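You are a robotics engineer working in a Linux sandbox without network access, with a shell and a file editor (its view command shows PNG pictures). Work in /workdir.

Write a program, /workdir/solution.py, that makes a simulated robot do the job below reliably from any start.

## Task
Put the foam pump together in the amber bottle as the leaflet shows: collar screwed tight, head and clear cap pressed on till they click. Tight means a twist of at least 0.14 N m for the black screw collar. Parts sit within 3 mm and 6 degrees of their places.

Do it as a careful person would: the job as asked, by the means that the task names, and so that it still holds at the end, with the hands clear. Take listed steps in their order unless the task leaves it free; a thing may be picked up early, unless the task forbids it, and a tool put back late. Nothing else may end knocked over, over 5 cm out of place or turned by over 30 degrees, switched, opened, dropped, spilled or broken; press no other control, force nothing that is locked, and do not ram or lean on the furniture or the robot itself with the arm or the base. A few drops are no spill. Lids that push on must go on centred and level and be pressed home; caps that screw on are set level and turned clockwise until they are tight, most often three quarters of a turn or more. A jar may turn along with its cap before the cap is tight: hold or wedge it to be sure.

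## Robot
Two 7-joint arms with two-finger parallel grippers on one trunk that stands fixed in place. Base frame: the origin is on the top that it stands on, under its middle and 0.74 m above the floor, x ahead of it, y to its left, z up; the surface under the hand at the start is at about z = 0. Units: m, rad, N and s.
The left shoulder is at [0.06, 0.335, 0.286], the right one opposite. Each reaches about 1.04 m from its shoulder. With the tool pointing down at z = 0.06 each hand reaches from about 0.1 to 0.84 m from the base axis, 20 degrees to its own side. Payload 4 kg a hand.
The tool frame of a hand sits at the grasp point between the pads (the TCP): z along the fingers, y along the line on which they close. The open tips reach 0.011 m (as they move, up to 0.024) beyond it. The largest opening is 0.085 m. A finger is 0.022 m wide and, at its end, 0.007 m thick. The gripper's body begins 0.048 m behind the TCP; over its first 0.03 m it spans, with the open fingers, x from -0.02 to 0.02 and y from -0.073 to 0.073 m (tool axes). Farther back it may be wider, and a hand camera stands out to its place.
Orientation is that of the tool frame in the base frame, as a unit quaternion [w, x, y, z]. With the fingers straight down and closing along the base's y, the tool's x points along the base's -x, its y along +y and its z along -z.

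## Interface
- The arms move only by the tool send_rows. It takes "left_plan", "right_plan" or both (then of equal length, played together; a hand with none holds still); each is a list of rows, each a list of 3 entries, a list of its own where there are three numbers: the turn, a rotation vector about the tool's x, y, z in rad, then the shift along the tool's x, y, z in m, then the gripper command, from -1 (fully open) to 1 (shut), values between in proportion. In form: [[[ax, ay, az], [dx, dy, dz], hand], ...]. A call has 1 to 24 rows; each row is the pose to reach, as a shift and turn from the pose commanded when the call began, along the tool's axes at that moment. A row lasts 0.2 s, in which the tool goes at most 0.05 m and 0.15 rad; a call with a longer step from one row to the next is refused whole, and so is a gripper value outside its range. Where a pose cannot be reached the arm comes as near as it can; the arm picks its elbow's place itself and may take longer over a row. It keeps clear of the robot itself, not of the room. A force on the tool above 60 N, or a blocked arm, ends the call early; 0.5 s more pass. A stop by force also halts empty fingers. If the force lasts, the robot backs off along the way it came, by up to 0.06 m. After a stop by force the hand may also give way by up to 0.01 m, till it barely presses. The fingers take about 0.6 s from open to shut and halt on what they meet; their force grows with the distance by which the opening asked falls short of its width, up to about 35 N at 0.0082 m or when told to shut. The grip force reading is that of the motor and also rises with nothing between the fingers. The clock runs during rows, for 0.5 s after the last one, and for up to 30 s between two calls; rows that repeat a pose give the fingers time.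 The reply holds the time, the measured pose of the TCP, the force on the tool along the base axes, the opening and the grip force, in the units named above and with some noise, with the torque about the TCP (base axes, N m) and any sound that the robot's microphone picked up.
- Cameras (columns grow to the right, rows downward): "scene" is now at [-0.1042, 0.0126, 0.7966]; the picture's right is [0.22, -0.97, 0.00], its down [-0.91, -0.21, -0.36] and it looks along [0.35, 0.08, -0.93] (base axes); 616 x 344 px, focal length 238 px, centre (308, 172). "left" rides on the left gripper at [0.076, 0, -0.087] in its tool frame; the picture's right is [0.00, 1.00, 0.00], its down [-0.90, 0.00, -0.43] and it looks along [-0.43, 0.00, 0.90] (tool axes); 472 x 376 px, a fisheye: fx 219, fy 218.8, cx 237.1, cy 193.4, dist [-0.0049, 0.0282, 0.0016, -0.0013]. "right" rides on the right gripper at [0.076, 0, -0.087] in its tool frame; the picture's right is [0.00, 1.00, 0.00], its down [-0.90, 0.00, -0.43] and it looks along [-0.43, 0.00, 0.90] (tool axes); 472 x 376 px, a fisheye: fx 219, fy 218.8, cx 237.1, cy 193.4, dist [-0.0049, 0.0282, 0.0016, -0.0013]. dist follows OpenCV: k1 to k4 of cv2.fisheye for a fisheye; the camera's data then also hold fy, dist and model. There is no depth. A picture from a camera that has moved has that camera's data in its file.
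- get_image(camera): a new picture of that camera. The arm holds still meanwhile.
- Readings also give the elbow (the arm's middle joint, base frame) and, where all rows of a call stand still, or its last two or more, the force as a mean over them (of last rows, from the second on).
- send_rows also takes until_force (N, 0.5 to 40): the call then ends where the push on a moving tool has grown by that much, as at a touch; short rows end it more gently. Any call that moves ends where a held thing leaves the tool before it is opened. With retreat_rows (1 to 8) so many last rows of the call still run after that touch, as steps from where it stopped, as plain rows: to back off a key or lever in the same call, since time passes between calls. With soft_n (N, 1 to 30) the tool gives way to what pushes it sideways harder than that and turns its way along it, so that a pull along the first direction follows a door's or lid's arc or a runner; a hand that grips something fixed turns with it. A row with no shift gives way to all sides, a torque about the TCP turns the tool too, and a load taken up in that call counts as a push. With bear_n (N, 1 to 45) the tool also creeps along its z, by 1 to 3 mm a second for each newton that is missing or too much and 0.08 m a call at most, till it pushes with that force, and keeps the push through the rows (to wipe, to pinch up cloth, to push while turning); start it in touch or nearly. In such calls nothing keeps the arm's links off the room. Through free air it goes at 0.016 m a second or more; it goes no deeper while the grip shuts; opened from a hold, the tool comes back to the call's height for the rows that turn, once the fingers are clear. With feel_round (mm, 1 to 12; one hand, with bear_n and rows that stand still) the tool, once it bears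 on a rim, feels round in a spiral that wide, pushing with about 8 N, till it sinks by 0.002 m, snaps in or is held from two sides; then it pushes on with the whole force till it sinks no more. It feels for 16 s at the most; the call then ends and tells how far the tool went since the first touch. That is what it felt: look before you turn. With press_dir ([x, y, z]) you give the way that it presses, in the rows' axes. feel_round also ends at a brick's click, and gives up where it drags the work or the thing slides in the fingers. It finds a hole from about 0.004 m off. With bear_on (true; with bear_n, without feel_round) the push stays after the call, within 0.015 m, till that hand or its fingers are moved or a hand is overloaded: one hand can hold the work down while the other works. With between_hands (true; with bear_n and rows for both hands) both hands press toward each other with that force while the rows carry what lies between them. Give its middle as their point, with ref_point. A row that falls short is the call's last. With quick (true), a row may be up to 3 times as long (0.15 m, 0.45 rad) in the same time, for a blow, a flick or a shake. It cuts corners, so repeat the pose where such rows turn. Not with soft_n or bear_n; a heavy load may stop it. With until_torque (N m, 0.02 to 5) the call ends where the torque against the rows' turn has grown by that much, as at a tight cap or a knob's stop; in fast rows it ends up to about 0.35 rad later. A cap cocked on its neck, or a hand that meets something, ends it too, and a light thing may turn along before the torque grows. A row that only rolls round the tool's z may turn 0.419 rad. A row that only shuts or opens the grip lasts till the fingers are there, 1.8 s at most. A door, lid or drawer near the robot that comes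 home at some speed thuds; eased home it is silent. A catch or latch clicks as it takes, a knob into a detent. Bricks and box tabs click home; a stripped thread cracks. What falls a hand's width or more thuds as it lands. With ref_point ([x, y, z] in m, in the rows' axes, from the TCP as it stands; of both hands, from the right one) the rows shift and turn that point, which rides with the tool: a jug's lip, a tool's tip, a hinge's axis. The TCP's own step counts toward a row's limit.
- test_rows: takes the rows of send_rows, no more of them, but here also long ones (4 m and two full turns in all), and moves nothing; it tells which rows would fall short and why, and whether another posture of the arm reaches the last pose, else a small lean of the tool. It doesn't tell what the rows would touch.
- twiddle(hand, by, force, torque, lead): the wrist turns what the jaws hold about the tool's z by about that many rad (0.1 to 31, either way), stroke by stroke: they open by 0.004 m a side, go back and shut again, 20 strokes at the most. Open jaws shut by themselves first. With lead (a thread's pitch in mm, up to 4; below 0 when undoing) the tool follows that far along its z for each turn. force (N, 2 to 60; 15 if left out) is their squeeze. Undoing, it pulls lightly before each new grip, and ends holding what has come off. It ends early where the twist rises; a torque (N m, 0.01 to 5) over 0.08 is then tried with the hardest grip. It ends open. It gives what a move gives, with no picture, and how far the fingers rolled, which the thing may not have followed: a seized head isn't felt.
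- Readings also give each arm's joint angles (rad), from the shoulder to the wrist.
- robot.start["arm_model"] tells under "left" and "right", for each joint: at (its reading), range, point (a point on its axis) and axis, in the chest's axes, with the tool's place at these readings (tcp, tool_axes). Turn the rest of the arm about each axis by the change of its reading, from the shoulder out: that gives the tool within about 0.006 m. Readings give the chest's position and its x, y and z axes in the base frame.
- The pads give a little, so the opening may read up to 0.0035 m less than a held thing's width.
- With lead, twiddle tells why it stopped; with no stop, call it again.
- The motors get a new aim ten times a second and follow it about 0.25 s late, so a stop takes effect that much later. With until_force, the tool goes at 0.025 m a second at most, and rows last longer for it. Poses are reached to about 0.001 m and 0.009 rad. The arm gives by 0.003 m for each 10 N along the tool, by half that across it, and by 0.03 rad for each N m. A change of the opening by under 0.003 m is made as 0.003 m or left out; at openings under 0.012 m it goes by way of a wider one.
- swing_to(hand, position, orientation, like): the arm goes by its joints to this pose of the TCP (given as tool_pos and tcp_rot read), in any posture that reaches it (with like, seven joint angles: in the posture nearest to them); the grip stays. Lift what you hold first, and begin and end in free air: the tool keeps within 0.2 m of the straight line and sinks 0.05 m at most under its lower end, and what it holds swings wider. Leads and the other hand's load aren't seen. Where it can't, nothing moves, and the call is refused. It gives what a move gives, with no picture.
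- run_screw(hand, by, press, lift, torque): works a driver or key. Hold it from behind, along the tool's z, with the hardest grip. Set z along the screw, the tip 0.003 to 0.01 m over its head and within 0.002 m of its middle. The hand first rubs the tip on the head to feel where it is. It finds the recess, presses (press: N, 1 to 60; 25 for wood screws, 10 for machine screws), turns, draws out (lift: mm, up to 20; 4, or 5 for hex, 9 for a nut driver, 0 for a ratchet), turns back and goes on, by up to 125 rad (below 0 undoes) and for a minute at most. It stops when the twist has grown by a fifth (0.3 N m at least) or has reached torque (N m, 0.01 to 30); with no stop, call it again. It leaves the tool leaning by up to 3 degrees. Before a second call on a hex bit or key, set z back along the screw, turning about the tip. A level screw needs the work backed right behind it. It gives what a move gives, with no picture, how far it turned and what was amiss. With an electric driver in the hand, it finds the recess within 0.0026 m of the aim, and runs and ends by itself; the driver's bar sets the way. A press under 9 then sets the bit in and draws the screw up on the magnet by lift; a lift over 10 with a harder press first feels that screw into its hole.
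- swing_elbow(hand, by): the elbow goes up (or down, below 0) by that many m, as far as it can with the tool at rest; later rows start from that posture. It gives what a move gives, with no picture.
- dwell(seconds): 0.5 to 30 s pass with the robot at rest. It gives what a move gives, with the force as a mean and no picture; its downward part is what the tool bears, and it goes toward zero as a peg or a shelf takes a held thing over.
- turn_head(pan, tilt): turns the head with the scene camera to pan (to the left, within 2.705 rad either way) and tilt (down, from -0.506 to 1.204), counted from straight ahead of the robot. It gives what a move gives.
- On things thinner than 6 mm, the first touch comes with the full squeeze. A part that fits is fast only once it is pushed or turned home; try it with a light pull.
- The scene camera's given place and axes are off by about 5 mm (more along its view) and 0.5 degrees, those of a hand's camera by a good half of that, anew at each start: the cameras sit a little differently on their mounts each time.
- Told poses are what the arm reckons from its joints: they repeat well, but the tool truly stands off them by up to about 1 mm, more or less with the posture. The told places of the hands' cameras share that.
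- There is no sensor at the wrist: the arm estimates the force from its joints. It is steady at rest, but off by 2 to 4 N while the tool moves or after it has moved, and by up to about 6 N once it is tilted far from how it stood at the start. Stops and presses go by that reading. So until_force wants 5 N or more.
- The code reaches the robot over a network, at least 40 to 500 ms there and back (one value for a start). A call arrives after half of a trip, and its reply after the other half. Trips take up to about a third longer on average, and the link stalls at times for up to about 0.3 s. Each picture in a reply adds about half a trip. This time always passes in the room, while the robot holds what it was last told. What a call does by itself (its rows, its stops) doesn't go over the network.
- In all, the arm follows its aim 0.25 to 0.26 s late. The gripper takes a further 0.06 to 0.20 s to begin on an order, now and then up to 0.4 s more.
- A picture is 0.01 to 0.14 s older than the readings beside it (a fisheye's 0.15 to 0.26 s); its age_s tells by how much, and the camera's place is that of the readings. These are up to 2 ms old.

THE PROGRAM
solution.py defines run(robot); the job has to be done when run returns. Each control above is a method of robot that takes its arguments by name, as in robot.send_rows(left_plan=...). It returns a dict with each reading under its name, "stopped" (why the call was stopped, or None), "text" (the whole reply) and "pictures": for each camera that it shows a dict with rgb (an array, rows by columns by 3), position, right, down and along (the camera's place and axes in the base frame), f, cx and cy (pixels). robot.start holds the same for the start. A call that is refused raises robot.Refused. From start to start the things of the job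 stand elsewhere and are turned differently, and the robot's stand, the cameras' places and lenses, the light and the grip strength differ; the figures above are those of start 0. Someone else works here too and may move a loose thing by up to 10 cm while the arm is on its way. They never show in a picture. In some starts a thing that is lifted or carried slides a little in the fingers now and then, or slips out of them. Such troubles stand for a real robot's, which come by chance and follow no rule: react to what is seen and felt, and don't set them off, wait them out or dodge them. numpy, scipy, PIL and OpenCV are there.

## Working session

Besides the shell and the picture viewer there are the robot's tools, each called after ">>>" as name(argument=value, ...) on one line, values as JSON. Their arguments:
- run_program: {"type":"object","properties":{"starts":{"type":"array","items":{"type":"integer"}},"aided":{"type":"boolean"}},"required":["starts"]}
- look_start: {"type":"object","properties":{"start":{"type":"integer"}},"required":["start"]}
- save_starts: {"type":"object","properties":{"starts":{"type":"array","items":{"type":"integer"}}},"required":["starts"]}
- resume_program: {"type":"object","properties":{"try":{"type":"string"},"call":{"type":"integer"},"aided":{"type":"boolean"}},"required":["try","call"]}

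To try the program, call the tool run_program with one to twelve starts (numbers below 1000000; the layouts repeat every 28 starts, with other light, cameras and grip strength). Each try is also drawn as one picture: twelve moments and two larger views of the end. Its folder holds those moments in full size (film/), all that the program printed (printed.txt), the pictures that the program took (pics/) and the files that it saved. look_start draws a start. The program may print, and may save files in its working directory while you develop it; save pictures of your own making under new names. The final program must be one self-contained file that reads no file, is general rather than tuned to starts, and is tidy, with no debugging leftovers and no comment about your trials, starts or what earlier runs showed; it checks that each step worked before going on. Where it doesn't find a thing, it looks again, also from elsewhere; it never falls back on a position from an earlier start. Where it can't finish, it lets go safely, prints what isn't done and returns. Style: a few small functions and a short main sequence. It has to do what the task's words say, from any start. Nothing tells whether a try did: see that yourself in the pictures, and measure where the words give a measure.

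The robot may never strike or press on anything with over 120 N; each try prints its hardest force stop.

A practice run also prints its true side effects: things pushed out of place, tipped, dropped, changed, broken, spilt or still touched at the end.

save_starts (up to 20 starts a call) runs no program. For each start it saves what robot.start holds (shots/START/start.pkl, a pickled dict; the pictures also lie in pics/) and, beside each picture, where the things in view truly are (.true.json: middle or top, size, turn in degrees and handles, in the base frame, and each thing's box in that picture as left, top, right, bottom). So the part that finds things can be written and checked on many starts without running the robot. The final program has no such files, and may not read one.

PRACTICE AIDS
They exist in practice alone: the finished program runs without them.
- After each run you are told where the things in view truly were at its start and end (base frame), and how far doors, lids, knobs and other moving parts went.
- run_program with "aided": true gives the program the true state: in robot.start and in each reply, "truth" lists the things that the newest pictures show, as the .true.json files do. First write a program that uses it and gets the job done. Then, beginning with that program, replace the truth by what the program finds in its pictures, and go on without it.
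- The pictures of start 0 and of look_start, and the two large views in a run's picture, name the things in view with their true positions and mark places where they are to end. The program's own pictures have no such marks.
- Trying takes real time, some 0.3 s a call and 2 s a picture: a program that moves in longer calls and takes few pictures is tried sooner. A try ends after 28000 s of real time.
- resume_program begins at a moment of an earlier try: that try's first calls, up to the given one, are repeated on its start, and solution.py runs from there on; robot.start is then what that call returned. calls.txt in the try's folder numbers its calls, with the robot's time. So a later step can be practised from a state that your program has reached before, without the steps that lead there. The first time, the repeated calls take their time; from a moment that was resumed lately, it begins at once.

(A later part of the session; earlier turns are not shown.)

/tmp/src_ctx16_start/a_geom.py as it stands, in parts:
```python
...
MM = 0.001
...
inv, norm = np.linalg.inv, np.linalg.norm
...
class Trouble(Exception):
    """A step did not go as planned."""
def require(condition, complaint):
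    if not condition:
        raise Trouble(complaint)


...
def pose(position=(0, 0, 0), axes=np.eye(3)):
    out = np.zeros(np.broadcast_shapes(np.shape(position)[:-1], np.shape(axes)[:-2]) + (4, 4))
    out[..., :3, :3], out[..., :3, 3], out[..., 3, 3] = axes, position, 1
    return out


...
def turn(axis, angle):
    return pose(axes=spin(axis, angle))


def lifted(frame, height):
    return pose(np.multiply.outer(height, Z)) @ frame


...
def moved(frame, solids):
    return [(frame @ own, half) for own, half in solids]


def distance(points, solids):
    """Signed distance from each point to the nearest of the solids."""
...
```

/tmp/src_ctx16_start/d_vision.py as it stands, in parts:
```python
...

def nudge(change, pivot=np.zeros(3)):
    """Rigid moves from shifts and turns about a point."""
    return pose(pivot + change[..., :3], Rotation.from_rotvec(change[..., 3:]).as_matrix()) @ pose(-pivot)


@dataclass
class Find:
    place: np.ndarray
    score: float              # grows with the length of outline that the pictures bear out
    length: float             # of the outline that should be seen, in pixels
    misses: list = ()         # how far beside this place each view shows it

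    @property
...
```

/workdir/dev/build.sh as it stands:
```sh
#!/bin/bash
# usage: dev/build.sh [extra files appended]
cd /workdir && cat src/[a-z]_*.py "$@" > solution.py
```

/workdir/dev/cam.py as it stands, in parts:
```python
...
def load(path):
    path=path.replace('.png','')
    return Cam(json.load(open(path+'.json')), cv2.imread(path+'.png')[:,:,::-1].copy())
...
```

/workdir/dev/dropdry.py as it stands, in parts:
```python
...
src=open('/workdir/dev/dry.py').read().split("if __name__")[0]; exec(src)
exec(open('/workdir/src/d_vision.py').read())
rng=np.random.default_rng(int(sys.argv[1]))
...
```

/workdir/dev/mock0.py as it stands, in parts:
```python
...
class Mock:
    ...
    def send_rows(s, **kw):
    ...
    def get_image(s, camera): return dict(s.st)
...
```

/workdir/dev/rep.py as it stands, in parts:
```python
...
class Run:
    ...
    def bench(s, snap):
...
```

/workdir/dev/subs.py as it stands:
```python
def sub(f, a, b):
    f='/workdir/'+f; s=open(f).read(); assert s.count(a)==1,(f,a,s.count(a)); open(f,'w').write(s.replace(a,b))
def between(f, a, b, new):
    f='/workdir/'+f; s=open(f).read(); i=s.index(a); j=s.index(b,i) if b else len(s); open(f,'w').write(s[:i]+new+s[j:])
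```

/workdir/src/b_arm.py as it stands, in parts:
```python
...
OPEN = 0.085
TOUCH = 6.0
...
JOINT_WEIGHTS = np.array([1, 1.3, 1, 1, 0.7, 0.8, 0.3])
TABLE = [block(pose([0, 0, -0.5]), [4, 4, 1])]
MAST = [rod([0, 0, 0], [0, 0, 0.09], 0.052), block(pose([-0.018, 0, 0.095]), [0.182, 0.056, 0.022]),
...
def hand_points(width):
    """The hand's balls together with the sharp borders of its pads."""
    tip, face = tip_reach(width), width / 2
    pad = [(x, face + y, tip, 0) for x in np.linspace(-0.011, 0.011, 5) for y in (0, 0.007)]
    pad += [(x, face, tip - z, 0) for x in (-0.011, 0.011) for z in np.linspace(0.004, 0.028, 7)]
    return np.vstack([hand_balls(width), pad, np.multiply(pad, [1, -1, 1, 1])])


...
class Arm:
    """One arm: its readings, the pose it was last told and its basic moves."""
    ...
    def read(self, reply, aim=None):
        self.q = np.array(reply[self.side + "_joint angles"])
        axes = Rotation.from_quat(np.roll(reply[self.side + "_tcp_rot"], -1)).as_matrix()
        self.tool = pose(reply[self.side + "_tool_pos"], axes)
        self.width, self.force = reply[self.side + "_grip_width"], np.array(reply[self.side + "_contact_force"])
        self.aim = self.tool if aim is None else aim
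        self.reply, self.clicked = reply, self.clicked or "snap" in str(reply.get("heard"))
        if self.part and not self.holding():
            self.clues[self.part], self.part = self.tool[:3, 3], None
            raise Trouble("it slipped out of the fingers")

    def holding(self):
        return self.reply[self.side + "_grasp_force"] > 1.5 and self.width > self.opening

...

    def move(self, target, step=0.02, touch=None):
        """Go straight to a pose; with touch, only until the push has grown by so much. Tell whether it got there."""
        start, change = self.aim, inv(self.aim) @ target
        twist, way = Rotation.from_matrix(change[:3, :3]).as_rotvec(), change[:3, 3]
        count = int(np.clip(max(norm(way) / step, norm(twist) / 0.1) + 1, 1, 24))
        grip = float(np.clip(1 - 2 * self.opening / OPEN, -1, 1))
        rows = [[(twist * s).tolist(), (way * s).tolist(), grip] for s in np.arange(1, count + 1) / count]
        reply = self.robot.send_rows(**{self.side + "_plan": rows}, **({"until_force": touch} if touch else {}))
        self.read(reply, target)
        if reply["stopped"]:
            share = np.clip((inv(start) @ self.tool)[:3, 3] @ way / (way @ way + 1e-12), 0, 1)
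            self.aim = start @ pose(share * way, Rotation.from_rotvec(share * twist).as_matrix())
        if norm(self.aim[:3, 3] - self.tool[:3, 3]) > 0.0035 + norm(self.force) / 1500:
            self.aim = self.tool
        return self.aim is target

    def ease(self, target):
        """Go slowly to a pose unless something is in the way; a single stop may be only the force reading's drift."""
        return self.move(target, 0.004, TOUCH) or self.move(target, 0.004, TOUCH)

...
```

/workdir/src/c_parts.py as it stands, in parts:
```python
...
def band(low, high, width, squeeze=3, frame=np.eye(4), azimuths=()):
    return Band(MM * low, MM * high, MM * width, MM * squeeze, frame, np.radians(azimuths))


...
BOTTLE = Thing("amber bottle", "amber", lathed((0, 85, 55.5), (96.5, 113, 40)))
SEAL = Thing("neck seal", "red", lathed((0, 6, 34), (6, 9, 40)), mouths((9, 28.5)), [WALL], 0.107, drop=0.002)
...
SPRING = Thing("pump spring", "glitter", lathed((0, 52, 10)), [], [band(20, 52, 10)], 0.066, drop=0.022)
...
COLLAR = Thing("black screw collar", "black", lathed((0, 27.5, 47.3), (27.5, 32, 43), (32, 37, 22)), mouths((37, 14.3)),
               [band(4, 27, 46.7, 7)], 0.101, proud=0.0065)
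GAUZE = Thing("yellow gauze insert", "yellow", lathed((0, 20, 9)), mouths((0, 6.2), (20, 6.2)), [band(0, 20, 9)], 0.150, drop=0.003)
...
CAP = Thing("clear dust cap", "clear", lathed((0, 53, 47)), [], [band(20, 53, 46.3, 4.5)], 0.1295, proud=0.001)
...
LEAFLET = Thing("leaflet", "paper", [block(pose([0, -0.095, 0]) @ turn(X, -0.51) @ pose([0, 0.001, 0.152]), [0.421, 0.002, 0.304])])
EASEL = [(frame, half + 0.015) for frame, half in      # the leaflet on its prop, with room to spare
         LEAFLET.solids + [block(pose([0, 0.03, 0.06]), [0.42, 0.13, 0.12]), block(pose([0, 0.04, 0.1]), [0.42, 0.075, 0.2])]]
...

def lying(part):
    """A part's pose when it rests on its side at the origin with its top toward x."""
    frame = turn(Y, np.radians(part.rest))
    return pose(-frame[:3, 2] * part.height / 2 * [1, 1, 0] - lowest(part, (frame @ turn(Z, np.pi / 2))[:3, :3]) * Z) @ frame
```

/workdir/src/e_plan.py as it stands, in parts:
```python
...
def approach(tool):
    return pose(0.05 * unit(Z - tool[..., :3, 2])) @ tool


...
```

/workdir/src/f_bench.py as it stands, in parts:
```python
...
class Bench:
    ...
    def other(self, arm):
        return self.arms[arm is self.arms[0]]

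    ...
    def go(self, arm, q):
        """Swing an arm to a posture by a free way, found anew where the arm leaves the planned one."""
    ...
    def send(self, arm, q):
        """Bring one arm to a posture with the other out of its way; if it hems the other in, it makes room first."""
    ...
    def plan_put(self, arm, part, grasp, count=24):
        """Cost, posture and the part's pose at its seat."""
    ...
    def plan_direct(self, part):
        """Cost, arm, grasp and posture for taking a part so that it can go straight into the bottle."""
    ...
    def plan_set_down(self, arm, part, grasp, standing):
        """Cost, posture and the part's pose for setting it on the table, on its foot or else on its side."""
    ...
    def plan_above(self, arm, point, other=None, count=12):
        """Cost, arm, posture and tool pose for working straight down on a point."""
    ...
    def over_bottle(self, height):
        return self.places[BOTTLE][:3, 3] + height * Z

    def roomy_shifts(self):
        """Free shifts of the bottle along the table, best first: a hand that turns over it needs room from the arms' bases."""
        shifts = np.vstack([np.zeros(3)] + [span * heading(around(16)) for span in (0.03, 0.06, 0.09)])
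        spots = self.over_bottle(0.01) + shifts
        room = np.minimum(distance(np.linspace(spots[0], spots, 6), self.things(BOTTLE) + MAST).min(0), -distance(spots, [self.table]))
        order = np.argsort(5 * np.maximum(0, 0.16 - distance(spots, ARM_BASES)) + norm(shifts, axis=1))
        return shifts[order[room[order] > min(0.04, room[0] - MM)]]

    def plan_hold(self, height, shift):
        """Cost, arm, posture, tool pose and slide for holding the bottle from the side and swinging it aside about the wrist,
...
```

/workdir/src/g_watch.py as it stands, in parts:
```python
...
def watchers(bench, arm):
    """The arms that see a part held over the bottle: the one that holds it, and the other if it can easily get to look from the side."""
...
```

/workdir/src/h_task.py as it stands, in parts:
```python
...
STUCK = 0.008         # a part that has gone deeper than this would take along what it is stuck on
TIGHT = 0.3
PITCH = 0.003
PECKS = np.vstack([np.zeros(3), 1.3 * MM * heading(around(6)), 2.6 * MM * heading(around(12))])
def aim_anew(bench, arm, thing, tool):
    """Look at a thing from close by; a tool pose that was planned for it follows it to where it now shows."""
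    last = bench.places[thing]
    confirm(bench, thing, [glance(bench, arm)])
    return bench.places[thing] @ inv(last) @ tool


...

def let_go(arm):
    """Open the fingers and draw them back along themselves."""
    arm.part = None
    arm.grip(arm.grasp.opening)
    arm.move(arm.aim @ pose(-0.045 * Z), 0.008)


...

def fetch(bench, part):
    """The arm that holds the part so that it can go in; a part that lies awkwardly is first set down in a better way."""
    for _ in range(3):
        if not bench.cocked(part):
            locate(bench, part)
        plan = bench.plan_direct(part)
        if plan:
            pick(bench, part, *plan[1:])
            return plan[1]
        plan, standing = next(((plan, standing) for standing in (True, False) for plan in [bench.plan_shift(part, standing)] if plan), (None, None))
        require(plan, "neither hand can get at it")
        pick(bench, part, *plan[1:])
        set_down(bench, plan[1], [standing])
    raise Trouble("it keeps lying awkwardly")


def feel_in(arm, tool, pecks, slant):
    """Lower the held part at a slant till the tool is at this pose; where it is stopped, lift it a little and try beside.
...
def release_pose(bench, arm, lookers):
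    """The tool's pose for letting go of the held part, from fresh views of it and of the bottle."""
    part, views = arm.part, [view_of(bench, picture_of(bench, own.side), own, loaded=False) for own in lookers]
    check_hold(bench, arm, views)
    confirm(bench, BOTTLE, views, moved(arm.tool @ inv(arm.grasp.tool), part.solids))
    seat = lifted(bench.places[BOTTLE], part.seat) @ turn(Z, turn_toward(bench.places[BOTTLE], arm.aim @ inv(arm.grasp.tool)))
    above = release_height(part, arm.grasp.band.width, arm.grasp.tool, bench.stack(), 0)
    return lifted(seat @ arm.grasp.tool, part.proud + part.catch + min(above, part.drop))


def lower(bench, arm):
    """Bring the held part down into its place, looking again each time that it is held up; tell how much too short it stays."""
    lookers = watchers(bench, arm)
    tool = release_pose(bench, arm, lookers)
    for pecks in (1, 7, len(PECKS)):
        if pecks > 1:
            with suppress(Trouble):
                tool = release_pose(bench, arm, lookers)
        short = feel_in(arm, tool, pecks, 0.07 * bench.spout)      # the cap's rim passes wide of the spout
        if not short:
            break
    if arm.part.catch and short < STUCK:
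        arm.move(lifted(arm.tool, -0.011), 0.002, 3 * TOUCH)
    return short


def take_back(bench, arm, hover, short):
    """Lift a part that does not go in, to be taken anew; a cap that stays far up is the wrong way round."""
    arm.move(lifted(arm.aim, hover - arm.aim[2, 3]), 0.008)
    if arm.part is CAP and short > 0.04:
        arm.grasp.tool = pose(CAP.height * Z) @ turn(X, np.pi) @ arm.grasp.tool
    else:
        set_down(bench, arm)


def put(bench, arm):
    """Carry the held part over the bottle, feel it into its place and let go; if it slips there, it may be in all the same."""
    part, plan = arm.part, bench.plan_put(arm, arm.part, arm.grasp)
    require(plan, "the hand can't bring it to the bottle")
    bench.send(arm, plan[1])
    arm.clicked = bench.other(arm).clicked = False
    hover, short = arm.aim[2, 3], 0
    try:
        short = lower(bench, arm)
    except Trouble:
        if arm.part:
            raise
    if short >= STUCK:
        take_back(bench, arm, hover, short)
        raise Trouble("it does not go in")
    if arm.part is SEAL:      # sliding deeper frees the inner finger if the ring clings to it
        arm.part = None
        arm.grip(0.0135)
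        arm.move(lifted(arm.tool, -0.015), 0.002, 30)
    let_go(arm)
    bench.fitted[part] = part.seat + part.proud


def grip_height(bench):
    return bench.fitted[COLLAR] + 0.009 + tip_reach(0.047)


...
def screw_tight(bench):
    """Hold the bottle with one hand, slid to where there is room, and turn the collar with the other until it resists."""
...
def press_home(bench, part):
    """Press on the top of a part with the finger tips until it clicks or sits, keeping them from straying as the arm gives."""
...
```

```bash
cd /workdir && cp -r src /tmp/src_ctx17 && cat > /tmp/e.py <<'E'
exec(open('/workdir/dev/subs.py').read())
# geometry helpers
sub('src/d_vision.py', '''def nudge(change, pivot=np.zeros(3)):
    """Rigid moves from shifts and turns about a point."""
    return pose(pivot + change[..., :3], Rotation.from_rotvec(change[..., 3:]).as_matrix()) @ pose(-pivot)


''', '')
sub('src/a_geom.py', '''def lifted(frame, height):''', '''def nudge(change, pivot=np.zeros(3)):
    """Rigid moves from shifts and turns about a point."""
    return pose(pivot + change[..., :3], Rotation.from_rotvec(change[..., 3:]).as_matrix()) @ pose(-pivot)


def change_between(frame, other):
    """The shift and the turn that lead from one frame to another, along the first one's axes."""
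    move = inv(frame) @ other
    return np.r_[move[:3, 3], Rotation.from_matrix(move[:3, :3]).as_rotvec()]


def lifted(frame, height):''')
between('src/b_arm.py', '    def move(self, target', '    def ease(', '''    def move(self, target, step=0.02, touch=None, twist=None):
        """Go straight to a pose, or only until the push or the twist has grown by so much; tell whether it got there."""
        start, change = self.aim, change_between(self.aim, target)
        count = int(np.clip(norm(change * LEVERS) / step + 1, 1, 24))
        grip = float(np.clip(1 - 2 * self.opening / OPEN, -1, 1))
        rows = [[row[3:].tolist(), row[:3].tolist(), grip] for row in np.linspace(0, change, count + 1)[1:]]
        stops = {name: limit for name, limit in (("until_force", touch), ("until_torque", twist)) if limit}
        reply = self.robot.send_rows(**{self.side + "_plan": rows}, **stops)
        self.read(reply, target)
        if reply["stopped"]:
            way = change * LEVERS
            self.aim = start @ nudge(np.clip(change_between(start, self.tool) * LEVERS @ way / (way @ way + 1e-12), 0, 1) * change)
        if norm(change_between(self.aim, self.tool) * LEVERS / [1, 1, 1, 5, 5, 5]) > 0.0035 + norm(self.force) / 1500:
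            self.aim = self.tool
        require("blocked" not in str(reply["stopped"]), f"the {self.side} arm was blocked")
        return self.aim is target

''')
E
echo
```

```text
(no output)
```

```bash
cd /workdir && cat >> /tmp/e.py <<'E'
sub('src/b_arm.py', '''        count = int(np.clip(norm(change * LEVERS) / step + 1, 1, 24))
''', '''        way = change * LEVERS
        count = int(np.clip(norm(way) / step + 1, 1, 24))
''')
sub('src/b_arm.py', '''            way = change * LEVERS
            self.aim = start @''', '''            self.aim = start @''')
sub('src/b_arm.py', '''        if norm(change_between(self.aim, self.tool) * LEVERS / [1, 1, 1, 5, 5, 5]) > 0.0035 + norm(self.force) / 1500:
''', '''        miss = change_between(self.aim, self.tool)
        if norm(miss[:3]) > 0.0035 + norm(self.force) / 1500 or norm(miss[3:]) > 0.08:
''')
sub('src/b_arm.py', '''TABLE = [''', '''LEVERS = np.array([1, 1, 1, 0.2, 0.2, 0.2])      # weigh a turn against a shift
TABLE = [''')
sub('src/b_arm.py', '''        self.aim = self.tool if aim is None else aim
''', '''        self.aim, self.twist = self.tool if aim is None else aim, reply[self.side + "_wrist_torque"][2]
''')
sub('src/c_parts.py', '''def lying(part):''', '''def upended(part):
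    return pose(part.height * Z) @ turn(X, np.pi)


def lying(part):''')

# handling
between('src/h_task.py', 'def let_go(arm):', 'def fetch(', '''def let_go(arm, opening):
    """Take the push off, open the fingers and draw them back, rising so that they drag nothing along."""
    arm.part = None
    arm.move(lifted(arm.aim, 1.3 * max(0, arm.tool[2, 3] - arm.aim[2, 3])))
    arm.grip(opening)
    arm.move(lifted(arm.aim @ pose(-0.045 * Z), 0.015), 0.008)


def set_down(bench, arm, stances=(True, False)):
    """Put what the arm holds on a free place on the table, standing if it can, else lying."""
    plan = next(filter(None, (bench.plan_set_down(arm, arm.part, arm.grasp, standing) for standing in stances)), None)
    require(plan, "there is no way to set it down")
    bench.send(arm, plan[1])
    arm.move(lifted(plan[2] @ arm.grasp.tool, -MM), 0.003, TOUCH)
    bench.places[arm.part] = plan[2]
    let_go(arm, arm.grasp.band.width + WIDE)


''')
sub('src/h_task.py', '''        plan = bench.plan_direct(part)
        if plan:
''', '''        plan = bench.plan_direct(part)
        if not plan and part in (SPRING, GAUZE):      # their ends are alike
            bench.places[part] = bench.places[part] @ upended(part)
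            plan = bench.plan_direct(part)
        if plan:
''')
sub('src/h_task.py', '''    return lifted(seat @ arm.grasp.tool, part.proud + part.catch + min(above, part.drop))
''', '''    tool = lifted(seat @ arm.grasp.tool, part.proud + part.catch + min(above, part.drop))
    require(norm(change_between(arm.aim, tool)[3:]) < 0.15, "it has turned in the fingers")
    return tool
''')
between('src/h_task.py', 'def take_back(', 'def grip_height(', '''def put(bench, arm):
    """Carry the held part over the bottle, feel it into its place and let go; if it slips there, it may be in all the same."""
    part, plan = arm.part, bench.plan_put(arm, arm.part, arm.grasp)
    require(plan, "the hand can't bring it to the bottle")
    bench.send(arm, plan[1])
    arm.clicked = bench.other(arm).clicked = False
    hover = arm.aim[2, 3]
    try:
        lower(bench, arm)
    except Trouble:
        if arm.part:
            arm.move(lifted(arm.aim, hover - arm.aim[2, 3]), 0.008)
            raise
    if arm.part is SEAL:      # sliding deeper frees the inner finger if the ring clings to it
        arm.part = None
        arm.grip(0.0135)
        arm.move(lifted(arm.tool, -0.015), 0.002, 30)
    let_go(arm, arm.grasp.opening)
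    bench.fitted[part] = part.seat + part.proud


''')
between('src/h_task.py', 'def lower(bench, arm):', 'def put(', '''def lower(bench, arm):
    """Bring the held part down into its place, looking again each time that it is held up."""
    lookers = watchers(bench, arm)
    tool = release_pose(bench, arm, lookers)
    for pecks in (1, 7, len(PECKS)):
        if pecks > 1:
            with suppress(Trouble):
                tool = release_pose(bench, arm, lookers)
        short = feel_in(arm, tool, pecks, 0.07 * bench.spout)      # the cap's rim passes wide of the spout
        if not short:
            break
    if arm.part is CAP and short > 0.04:      # it is the wrong way round
        arm.grasp.tool = upended(CAP) @ arm.grasp.tool
    require(short < STUCK, "it does not go in")
    if arm.part.catch:
        arm.move(lifted(arm.tool, -0.011), 0.002, 3 * TOUCH)


''')
E
echo
```

```text
(no output)
```

```bash
cd /workdir && python3 - <<'E'
s=open('/tmp/e.py').read()
a=s.index("sub('src/h_task.py', '''    return lifted(seat @ arm.grasp.tool, part.proud"); b=s.index("between('src/h_task.py', 'def take_back('")
s=s[:a]+s[b:]
s=s.replace('''                tool = release_pose(bench, arm, lookers)
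        short =''','''                tool = release_pose(bench, arm, lookers)
        require(norm(change_between(arm.aim, tool)[3:]) < 0.15, "it has turned in the fingers")
        short =''')
s+='''
between('src/h_task.py', 'def screw_tight(', 'def press_home(', \'\'\'def screw_tight(bench):
    """Hold the bottle with one hand, slid to where there is room, and turn the collar with the other until it is tight."""
    plan = next(filter(None, (bench.plan_hold(grip_height(bench), shift) for shift in bench.roomy_shifts())), None)
    require(plan, "neither hand can hold the bottle")
    _, holder, q, tool, slide = plan
    holder.grip(OPEN)
    bench.send(holder, q)
    tool = aim_anew(bench, holder, BOTTLE, tool)
    holder.move(approach(tool))
    with ExitStack() as afterwards:
        afterwards.callback(step_back, holder, OPEN)
        require(holder.ease(tool), "the hand met something on its way to the bottle")
        holder.grip(0.047)
        require(0.052 < holder.width < 0.06, "the fingers missed the bottle")
        afterwards.callback(slide_bottle, bench, holder, tool)
        slide_bottle(bench, holder, slide @ tool)
        afterwards.callback(bench.park, bench.other(holder))
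        twist_collar(bench, bench.other(holder))


def stroke(arm, holder, target):
    """Grip the collar and turn it on; tell whether it got so tight on the way that both hands feel the twist stay."""
    arm.grip(0.04)
    require(arm.holding(), "the fingers missed the collar")
    loose = holder.twist_in(arm.reply) - arm.twist_in(arm.reply)
    for _ in range(4):
        if arm.move(target, 0.01, twist=TIGHT) or not arm.reply["stopped"]:
            break
        if (holder.twist_in(arm.reply) - arm.twist_in(arm.reply) - loose) / 2 > TIGHT:
            return True
    return False


def twist_collar(bench, arm):
    """Turn the collar down its thread, stroke by stroke, until it is tight."""
    plan = bench.plan_above(arm, bench.over_bottle(grip_height(bench)), bench.other(arm).balls())
    require(plan, "the hand can't get above the collar")
    arm.grip(0.07)
    bench.go(arm, plan[2])
    tool = aim_anew(bench, arm, BOTTLE, plan[3])
    arm.move(lifted(tool, 0.04))
    try:
        require(arm.ease(tool), "the hand met something on its way to the collar")
        for _ in range(16):
            arm.move(tool @ turn(Z, -STROKE / 2))
            sink = min(PITCH * STROKE / (2 * np.pi), bench.fitted[COLLAR] - COLLAR.seat)
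            tool, bench.fitted[COLLAR] = lifted(tool, -sink), bench.fitted[COLLAR] - sink
            if stroke(arm, bench.other(arm), tool @ turn(Z, STROKE / 2)):
                return
            arm.grip(0.07)
        raise Trouble("it does not get tight")
    finally:
        step_back(arm, 0.07)


\'\'\')
sub('src/h_task.py', 'def slide_bottle(', \'\'\'def step_back(arm, opening):
    arm.grip(opening)
    arm.move(approach(arm.aim), 0.008)


def slide_bottle(\'\'\')
sub('src/h_task.py', \'\'\'        arm.grip(grasp.opening)
        arm.move(approach(tool))
        raise\'\'\', \'\'\'        step_back(arm, grasp.opening)
        raise\'\'\')
sub('src/h_task.py', 'TIGHT = 0.3\\n', 'TIGHT = 0.25          # well over the twist that the task asks for, as the arms feel it only roughly\\nSTROKE = 1.6\\n')
sub('src/h_task.py', 'count < 8', 'count < 12')
sub('src/a_geom.py', 'import suppress', 'import ExitStack, suppress')
sub('src/b_arm.py', \'\'\'        self.aim, self.twist = self.tool if aim is None else aim, reply[self.side + "_wrist_torque"][2]
\'\'\', \'\'\'        self.aim = self.tool if aim is None else aim
\'\'\')
sub('src/b_arm.py', \'\'\'    def balls(self, loaded=True):\'\'\', \'\'\'    def twist_in(self, reply):
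        return reply[self.side + "_wrist_torque"][2]

    def balls(self, loaded=True):\'\'\')
sub('src/e_plan.py', \'\'\'@dataclass
class Grasp:\'\'\', \'\'\'WIDE = 0.018          # by how much the fingers open from a part where there is room


@dataclass
class Grasp:\'\'\')
sub('src/f_bench.py', 'hand_points(grasp.band.width + 0.012)', 'hand_points(grasp.band.width + WIDE)')
sub('src/f_bench.py', \'\'\'        order = np.argsort(cost)
        return grid[order\'\'\', \'\'\'        order = np.argsort(cost + 10 * behind)
        return grid[order\'\'\')
sub('src/f_bench.py', \'\'\'        cost = 20 * np.maximum(0, 0.11 - room)\'\'\', \'\'\'        behind = distance(np.linspace(grid, arm.chain.points[0], 12), moved(self.places[LEAFLET], EASEL)).min(0) < 0.04
        cost = 20 * np.maximum(0, 0.11 - room)\'\'\')
'''
exec(s)
E
sed -n 1,140p src/h_task.py
```

```text
# ---------------------------------------------------------------- handling the parts

FIRM = 45.0
SHORT_OF_SEAT = 0.0025
STUCK = 0.008         # a part that has gone deeper than this would take along what it is stuck on
TIGHT = 0.25          # well over the twist that the task asks for, as the arms feel it only roughly
STROKE = 1.6
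PITCH = 0.003
PECKS = np.vstack([np.zeros(3), 1.3 * MM * heading(around(6)), 2.6 * MM * heading(around(12))])


def aim_anew(bench, arm, thing, tool):
    """Look at a thing from close by; a tool pose that was planned for it follows it to where it now shows."""
    last = bench.places[thing]
    confirm(bench, thing, [glance(bench, arm)])
    return bench.places[thing] @ inv(last) @ tool


def feel_depth(arm, tool):
    """How far below this pose the finger inside the seal is just clear of what lies there."""
    arm.ease(lifted(tool, 0.002))
    touched = not arm.move(lifted(tool, -0.01), 0.003, TOUCH)
    return min(0, arm.aim[2, 3] + 0.7 * MM - tool[2, 3]) * touched


def pick(bench, part, arm, grasp, q):
    """Take a part and lift it free."""
    arm.grip(grasp.opening)
    bench.send(arm, q)
    tool = aim_anew(bench, arm, part, bench.places[part] @ grasp.tool)
    arm.move(approach(tool))
    if part is SEAL:
        tool, grasp.tool = lifted(np.array([tool, grasp.tool]), feel_depth(arm, tool))
        arm.move(tool, 0.004)
    else:
        arm.ease(tool)
    arm.grasp = grasp
    if norm(arm.tool[:3, 3] - tool[:3, 3]) < 0.002:
        arm.grip(grasp.band.width - grasp.band.squeeze)
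    if not (arm.holding() and arm.width < grasp.band.width + 0.003):
        step_back(arm, grasp.opening)
        raise Trouble("the fingers did not get hold of it")
    arm.part, rise = part, bench.lift(part)
    del bench.places[part]
    arm.move(lifted(arm.aim, rise), 0.008)


def let_go(arm, opening):
    """Take the push off, open the fingers and draw them back, rising so that they drag nothing along."""
    arm.part = None
    arm.move(lifted(arm.aim, 1.3 * max(0, arm.tool[2, 3] - arm.aim[2, 3])))
    arm.grip(opening)
    arm.move(lifted(arm.aim @ pose(-0.045 * Z), 0.015), 0.008)


def set_down(bench, arm, stances=(True, False)):
    """Put what the arm holds on a free place on the table, standing if it can, else lying."""
    plan = next(filter(None, (bench.plan_set_down(arm, arm.part, arm.grasp, standing) for standing in stances)), None)
    require(plan, "there is no way to set it down")
    bench.send(arm, plan[1])
    arm.move(lifted(plan[2] @ arm.grasp.tool, -MM), 0.003, TOUCH)
    bench.places[arm.part] = plan[2]
    let_go(arm, arm.grasp.band.width + WIDE)


def fetch(bench, part):
    """The arm that holds the part so that it can go in; a part that lies awkwardly is first set down in a better way."""
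    for _ in range(3):
        if not bench.cocked(part):
            locate(bench, part)
        plan = bench.plan_direct(part)
        if not plan and part in (SPRING, GAUZE):      # their ends are alike
            bench.places[part] = bench.places[part] @ upended(part)
            plan = bench.plan_direct(part)
        if plan:
            pick(bench, part, *plan[1:])
            return plan[1]
        plan, standing = next(((plan, standing) for standing in (True, False) for plan in [bench.plan_shift(part, standing)] if plan), (None, None))
        require(plan, "neither hand can get at it")
        pick(bench, part, *plan[1:])
        set_down(bench, plan[1], [standing])
    raise Trouble("it keeps lying awkwardly")


def feel_in(arm, tool, pecks, slant):
    """Lower the held part at a slant till the tool is at this pose; where it is stopped, lift it a little and try beside.
    Tell how much too short it stays."""
    centre, least, peck, height = np.zeros(3), np.inf, 0, arm.aim[2, 3] - tool[2, 3]
    while peck < pecks:
        aim = pose(centre + PECKS[peck]) @ tool
        arm.move(pose(height * (Z + slant)) @ aim)
        arm.move(lifted(aim, -0.002), 0.003, TOUCH)
        short = arm.tool[2, 3] - tool[2, 3]
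        if short < SHORT_OF_SEAT + arm.part.sinks:
            return 0
        if short < least - 0.002:
            centre, least, peck = centre + PECKS[peck], short, 0
        peck, height = peck + 1, short + 0.002
        arm.move(lifted(aim, height))
    return short


def turn_toward(frame, other):
    """The turn about its z that brings a frame nearest to another."""
    axes = frame[:3, :3].T @ other[:3, :3]
    return np.arctan2(axes[1, 0] - axes[0, 1], axes[0, 0] + axes[1, 1])


def release_pose(bench, arm, lookers):
    """The tool's pose for letting go of the held part, from fresh views of it and of the bottle."""
    part, views = arm.part, [view_of(bench, picture_of(bench, own.side), own, loaded=False) for own in lookers]
    check_hold(bench, arm, views)
    confirm(bench, BOTTLE, views, moved(arm.tool @ inv(arm.grasp.tool), part.solids))
    seat = lifted(bench.places[BOTTLE], part.seat) @ turn(Z, turn_toward(bench.places[BOTTLE], arm.aim @ inv(arm.grasp.tool)))
    above = release_height(part, arm.grasp.band.width, arm.grasp.tool, bench.stack(), 0)
    return lifted(seat @ arm.grasp.tool, part.proud + part.catch + min(above, part.drop))


def lower(bench, arm):
    """Bring the held part down into its place, looking again each time that it is held up."""
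    lookers = watchers(bench, arm)
    tool = release_pose(bench, arm, lookers)
    for pecks in (1, 7, len(PECKS)):
        if pecks > 1:
            with suppress(Trouble):
                tool = release_pose(bench, arm, lookers)
        require(norm(change_between(arm.aim, tool)[3:]) < 0.15, "it has turned in the fingers")
        short = feel_in(arm, tool, pecks, 0.07 * bench.spout)      # the cap's rim passes wide of the spout
        if not short:
            break
    if arm.part is CAP and short > 0.04:      # it is the wrong way round
        arm.grasp.tool = upended(CAP) @ arm.grasp.tool
    require(short < STUCK, "it does not go in")
    if arm.part.catch:
        arm.move(lifted(arm.tool, -0.011), 0.002, 3 * TOUCH)


def put(bench, arm):
```

```bash
cd /workdir && cat > /tmp/e.py <<'E'
exec(open('/workdir/dev/subs.py').read())
between('src/h_task.py', 'def stroke(', 'def twist_collar(', '''def twist_felt(arm, holder):
    """The twist with which one hand turns the collar against the other, as both of them feel it."""
    return (arm.reply[arm.side + "_wrist_torque"][2] - arm.reply[holder.side + "_wrist_torque"][2]) / 2


def stroke(arm, holder, target):
    """Grip the collar and turn it on; where it resists, go on in small steps and tell whether it gets tight."""
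    arm.grip(0.04)
    require(arm.holding(), "the fingers missed the collar")
    loose = twist_felt(arm, holder)
    for _ in range(0 if arm.move(target, 0.01, twist=TIGHT) else 12):
        arm.move(arm.aim @ turn(Z, 0.015))
        if twist_felt(arm, holder) - loose > TIGHT:
            return True
    return False


''')
sub('src/b_arm.py', '''    def twist_in(self, reply):
        return reply[self.side + "_wrist_torque"][2]

''', '')
E
python3 /tmp/e.py
cat > dev/exp22.py <<'E'

def run(robot):
    import pickle
    np.set_printoptions(precision=2, suppress=True, linewidth=200)
    start = pickle.load(open('/workdir/runs/072_start58/records.pkl', 'rb'))['start']
    robot.start.update({k: start[k] for k in ('arm_model', 'chest position')})
    holder, arm = [Arm(robot, s, {}) for s in ('left', 'right')]
    arm.opening = 0.07
    robot.get_image(camera='right'); robot.get_image(camera='scene')
    home = arm.tool.copy()
    def say(s):
        r = arm.reply; T = {t['name']: t for t in r.get('truth', [])}; c = T.get(COLLAR.name, {})
        print('%-6s' % s, 't%.0f' % r.get('t', 0), 'dev', (1000 * (arm.tool - home)[:3, 3]).round(1), 'roll %.3f %.3f' % (change_between(home, arm.tool)[5], change_between(home, arm.aim)[5]), 'F', arm.force, 'T', r['right_wrist_torque'][2], r['left_wrist_torque'][2], 'felt %.2f' % twist_felt(arm, holder), 'w%.1f' % (1000 * arm.width), c.get('centre'), c.get('tilt'), c.get('yaw'), (r.get('stopped') or '')[:50], r.get('heard') or '')
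    arm.move(arm.aim); say('start')
    tool = home
    for k in range(12):
        arm.move(tool @ turn(Z, -STROKE / 2)); say('back')
        tool = lifted(tool, -PITCH * STROKE / 2 / np.pi)
        arm.grip(0.04); say('grip'); loose = twist_felt(arm, holder)
        ok = arm.move(tool @ turn(Z, STROKE / 2), 0.01, twist=TIGHT); say('turn')
        if not ok:
            for _ in range(14):
                arm.move(arm.aim @ turn(Z, 0.015)); say('step')
                if twist_felt(arm, holder) - loose > 0.7: break
            arm.grip(0.07); say('open')
            break
        arm.grip(0.07)
E
dev/build.sh dev/aid.py dev/exp22.py && python3 -c "exec(open('solution.py').read())"
```

```text
(no output)
```

>>> resume_program(try="072_start58", call=259, aided=true)

```text
start 58: the program ran to its end; ended at 880 s after 53 calls; force stops 0; side effects: fp bottle is still touched; picture: runs/074_start58/film.png
truly, at the start (base frame, m): amber bottle middle [0.141, 0.162, 0.057], turned -89.0 degrees; neck seal middle [0.111, 0.019, 0.026], turned -91.0 degrees; pump barrel middle [0.216, -0.225, 0.017], turned -55.0 degrees; pump spring middle [0.109, -0.051, 0.035], turned -91.0 degrees; teal piston middle [0.1, -0.085, 0.035], turned 138.0 degrees; yellow gauze insert middle [0.108, -0.121, 0.031], turned -91.0 degrees; black screw collar middle [0.215, 0.054, 0.024], turned 57.0 degrees; white pump head middle [0.099, -0.246, 0.011], turned -85.0 degrees; clear dust cap middle [0.239, -0.132, 0.032], turned 93.0 degrees; leaflet middle [0.423, 0.276, 0.133], turned -82.0 degrees; pump drying board middle [0.149, -0.087, 0.047], turned -91.0 degrees
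truly, at the end (base frame, m): amber bottle middle [0.153, 0.136, 0.057], turned -95.0 degrees; teal piston middle [0.153, 0.136, 0.134], turned 90.0 degrees; yellow gauze insert middle [0.108, -0.121, 0.031], turned -91.0 degrees; black screw collar middle [0.153, 0.136, 0.119], turned -6.0 degrees; white pump head middle [0.099, -0.246, 0.011], turned -85.0 degrees; clear dust cap middle [0.239, -0.132, 0.032], turned 93.0 degrees; pump drying board middle [0.149, -0.087, 0.047], turned -91.0 degrees; leaflet middle [0.423, 0.276, 0.133], turned -82.0 degrees
0.5 -5.8] roll 0.799 0.800 F [0.4 2.6 0.3] T 0.03 -0.55 felt 0.29 w46.9 [0.153, 0.136, 0.12] 0 34.0  
back   t862 dev [ 0.7  0.1 -5.6] roll -0.802 -0.800 F [-2.9 -0.8 -0.6] T 0.0 -0.53 felt 0.27 w70.0 [0.153, 0.136, 0.12] 0 34.0  
grip   t863 dev [ 0.6  0.3 -5.8] roll -0.799 -0.800 F [-3.   0.1 -1.4] T 0.0 -0.51 felt 0.26 w46.2 [0.153, 0.136, 0.12] 0 34.0  
turn   t867 dev [ 0.6  0.4 -6. ] roll -0.281 -0.281 F [-0.7  1.1  0.9] T -0.09 -0.4 felt 0.16 w46.2 [0.153, 0.136, 0.119] 0 4.0 stopped in row 9 (right hand): the torque grew by  
step   t868 dev [ 0.5  0.4 -6. ] roll -0.275 -0.266 F [-1.2  0.3  1.9] T 0.05 -0.57 felt 0.31 w46.2 [0.153, 0.136, 0.119] 0 4.0  
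step   t868 dev [ 0.5  0.4 -6. ] roll -0.261 -0.251 F [-1.6  0.9  0.8] T 0.14 -0.65 felt 0.40 w46.2 [0.153, 0.136, 0.119] 0 3.0  
step   t869 dev [ 0.5  0.4 -6. ] roll -0.249 -0.236 F [-2.4  1.3  1.6] T 0.12 -0.67 felt 0.40 w46.2 [0.153, 0.136, 0.119] 0 2.0  
step   t870 dev [ 0.4  0.4 -6. ] roll -0.233 -0.221 F [-1.5 -0.6  1.4] T 0.16 -0.62 felt 0.39 w46.2 [0.153, 0.136, 0.119] 0 1.0  
step   t871 dev [ 0.4  0.4 -6. ] roll -0.220 -0.206 F [-2.2 -0.4  0.5] T 0.26 -0.74 felt 0.50 w46.2 [0.153, 0.136, 0.119] 0 0.0  
step   t872 dev [ 0.3  0.4 -6. ] roll -0.202 -0.191 F [-0.8 -0.6 -0.7] T 0.28 -0.75 felt 0.52 w46.2 [0.153, 0.136, 0.119] 0 -1.0  
step   t873 dev [ 0.3  0.4 -6. ] roll -0.190 -0.176 F [-0.7 -1.6  0. ] T 0.27 -0.69 felt 0.48 w46.2 [0.153, 0.136, 0.119] 0 -1.0  
step   t874 dev [ 0.3  0.3 -6. ] roll -0.176 -0.161 F [-2.1 -0.9  2. ] T 0.38 -0.72 felt 0.55 w46.2 [0.153, 0.136, 0.119] 0 -2.0  
step   t874 dev [ 0.3  0.3 -6.1] roll -0.156 -0.146 F [-2.1 -1.3  0.4] T 0.33 -0.76 felt 0.55 w46.2 [0.153, 0.136, 0.119] 0 -3.0  
step   t875 dev [ 0.3  0.3 -6.1] roll -0.146 -0.131 F [ 0.2 -0.9 -0.3] T 0.47 -0.83 felt 0.65 w46.2 [0.153, 0.136, 0.119] 0 -4.0  
step   t876 dev [ 0.3  0.3 -6.1] roll -0.128 -0.116 F [ 1.2  0.4 -0.4] T 0.54 -0.93 felt 0.74 w46.2 [0.153, 0.136, 0.119] 0 -5.0  
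step   t877 dev [ 0.3  0.3 -6.1] roll -0.116 -0.101 F [-0.7  0.8  0.1] T 0.52 -0.94 felt 0.73 w46.2 [0.153, 0.136, 0.119] 0 -6.0  
step   t878 dev [ 0.3  0.3 -6.1] roll -0.104 -0.086 F [-0.1  1.   0.6] T 0.71 -1.05 felt 0.88 w46.2 [0.153, 0.136, 0.119] 0 -6.0  
step   t879 dev [ 0.2  0.3 -6.1] roll -0.092 -0.071 F [-1.3  0.3  0.2] T 0.71 -0.99 felt 0.85 w46.2 [0.153, 0.136, 0.119] 0 -7.0  
open   t880 dev [ 0.6  0.3 -5.9] roll -0.072 -0.071 F [-1.5 -1.3 -0.9] T 0.23 -0.37 felt 0.30 w70.7 [0.153, 0.136, 0.119] 0 -6.0
```

```bash
cd /workdir && head -28 runs/074_start58/printed.txt | cut -c1-170; grep -h "twiddle {" runs/072*/log.txt | head -3 | cut -c1-400
```

```text
start  t752 dev [0.  0.1 0.4] roll 0.000 0.000 F [-1.9 -0.1  0.8] T 0.18 -0.37 felt 0.28 w70.7 [0.153, 0.136, 0.126] 0 46.0  
back   t755 dev [ 0.3 -0.1  0.5] roll -0.795 -0.800 F [-1.3 -0.3 -0.2] T 0.07 -0.38 felt 0.23 w70.7 [0.153, 0.136, 0.126] 0 46.0  
grip   t756 dev [0.1 0.  0.3] roll -0.793 -0.800 F [-1.4  0.3 -0.5] T 0.06 -0.37 felt 0.21 w47.6 [0.153, 0.136, 0.126] 0 46.0  
turn   t762 dev [ 0.   0.5 -0.4] roll 0.799 0.800 F [-0.5  0.  -1.8] T 0.0 -0.3 felt 0.15 w47.6 [0.153, 0.136, 0.125] 0 -45.0  
back   t768 dev [-0.3  0.  -0.1] roll -0.799 -0.800 F [-2.9 -2.3 -0.3] T 0.09 -0.28 felt 0.18 w70.0 [0.153, 0.136, 0.125] 0 -45.0  
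grip   t769 dev [-0.1 -0.1  0. ] roll -0.797 -0.800 F [-1.6 -1.2 -0.4] T 0.06 -0.32 felt 0.19 w47.6 [0.153, 0.136, 0.125] 0 -45.0  
turn   t774 dev [-0.1  0.5 -0.7] roll 0.799 0.800 F [-0.1  1.8 -0.1] T 0.08 -0.25 felt 0.17 w47.6 [0.153, 0.136, 0.124] 0 -136.0  
back   t780 dev [ 0.2  0.  -1.3] roll -0.804 -0.800 F [-0.5  0.4  0.4] T 0.03 -0.29 felt 0.16 w70.0 [0.153, 0.136, 0.124] 0 -136.0  
grip   t782 dev [ 0.2 -0.1 -1.3] roll -0.795 -0.800 F [-0.7  1.  -0.1] T 0.01 -0.32 felt 0.17 w47.6 [0.153, 0.136, 0.124] 0 -137.0  
turn   t790 dev [ 0.2  0.4 -1.8] roll 0.799 0.800 F [-2.   1.2  0.4] T 0.1 -0.3 felt 0.20 w47.6 [0.153, 0.136, 0.124] 0 132.0  
back   t795 dev [ 0.2  0.2 -2. ] roll -0.804 -0.800 F [-2.1  1.1 -0.4] T 0.02 -0.22 felt 0.12 w70.7 [0.153, 0.136, 0.124] 0 132.0  
grip   t797 dev [ 0.2 -0.1 -2. ] roll -0.804 -0.800 F [-2.5  0.4 -1.2] T 0.01 -0.22 felt 0.12 w47.6 [0.153, 0.136, 0.124] 0 132.0  
turn   t804 dev [ 0.   0.4 -2.9] roll 0.797 0.800 F [-1.3  2.5 -1.1] T 0.1 -0.35 felt 0.22 w47.6 [0.153, 0.136, 0.123] 0 40.0  
back   t810 dev [ 0.1  0.5 -3.1] roll -0.804 -0.800 F [-2.2  0.4  0.9] T 0.06 -0.29 felt 0.17 w70.7 [0.153, 0.136, 0.123] 0 40.0  
grip   t812 dev [ 0.4  0.3 -2.9] roll -0.802 -0.800 F [-1.9  1.   1.2] T 0.04 -0.34 felt 0.19 w47.3 [0.153, 0.136, 0.123] 0 40.0  
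turn   t817 dev [ 0.3  0.4 -3.7] roll 0.803 0.800 F [-0.3  1.2 -0.5] T 0.16 -0.33 felt 0.24 w47.3 [0.153, 0.136, 0.122] 0 -52.0  
back   t823 dev [ 0.8  0.  -4. ] roll -0.804 -0.800 F [-1.6  0.1 -1.3] T 0.13 -0.47 felt 0.30 w70.4 [0.153, 0.136, 0.122] 0 -52.0  
grip   t824 dev [-0.2 -0.3 -3.6] roll -0.793 -0.800 F [-2.1 -1.4 -0.1] T 0.04 -0.38 felt 0.21 w47.3 [0.153, 0.136, 0.122] 0 -52.0  
turn   t832 dev [-0.3  0.2 -4.5] roll 0.799 0.800 F [-0.4  2.2 -0.2] T 0.1 -0.47 felt 0.28 w47.3 [0.153, 0.135, 0.121] 0 -143.0  
back   t837 dev [-0.1  0.1 -4.5] roll -0.799 -0.800 F [-1.8  0.1 -1.1] T 0.03 -0.51 felt 0.27 w70.4 [0.153, 0.136, 0.121] 0 -143.0  
grip   t839 dev [ 0.1  0.  -4.3] roll -0.797 -0.800 F [-1.7  0.7 -1.4] T 0.05 -0.52 felt 0.29 w47.3 [0.153, 0.136, 0.121] 0 -143.0  
turn   t845 dev [ 0.1  0.4 -4.9] roll 0.801 0.800 F [-0.8  2.8 -0.2] T 0.06 -0.56 felt 0.31 w46.9 [0.153, 0.136, 0.12] 0 125.0  
back   t850 dev [ 0.1 -0.2 -5.5] roll -0.799 -0.800 F [-1.7 -0.1  0.5] T 0.12 -0.59 felt 0.35 w70.4 [0.153, 0.136, 0.12] 0 126.0  
grip   t852 dev [ 0.2  0.  -5.3] roll -0.799 -0.800 F [-1.8 -0.1  1. ] T 0.14 -0.63 felt 0.39 w46.9 [0.153, 0.136, 0.12] 0 125.0  
turn   t857 dev [ 0.2  0.5 -5.8] roll 0.799 0.800 F [0.4 2.6 0.3] T 0.03 -0.55 felt 0.29 w46.9 [0.153, 0.136, 0.12] 0 34.0  
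back   t862 dev [ 0.7  0.1 -5.6] roll -0.802 -0.800 F [-2.9 -0.8 -0.6] T 0.0 -0.53 felt 0.27 w70.0 [0.153, 0.136, 0.12] 0 34.0  
grip   t863 dev [ 0.6  0.3 -5.8] roll -0.799 -0.800 F [-3.   0.1 -1.4] T 0.0 -0.51 felt 0.26 w46.2 [0.153, 0.136, 0.12] 0 34.0  
turn   t867 dev [ 0.6  0.4 -6. ] roll -0.281 -0.281 F [-0.7  1.1  0.9] T -0.09 -0.4 felt 0.16 w46.2 [0.153, 0.136, 0.119] 0 4.0 stopped in row 9 (right hand): the torque 
 432  1308      twiddle {'stopped': None, 't': 1308.2, 'fingers rolled': 12.566, 'strokes': 5} [0.1957, 0.1504, 0.1342] | ['fingers rolled: 12.566', 'strokes: 5']
 440  1334      twiddle {'stopped': 'the twist at the wrist rose to the torque asked for', 't': 1333.8, 'fingers rolled': 0.716, 'strokes': 2} [0.1952, 0.151, 0.1314] | ['fingers rolled: 0.716', 'strokes: 2', 'stopped: the twist at the wrist rose to the torque asked for']
 270   795      twiddle {'stopped': None, 't': 794.7, 'fingers rolled': 7.679, 'strokes': 7} [0.1735, 0.155, 0.1344] | ['fingers rolled: 7.679', 'strokes: 7']
```

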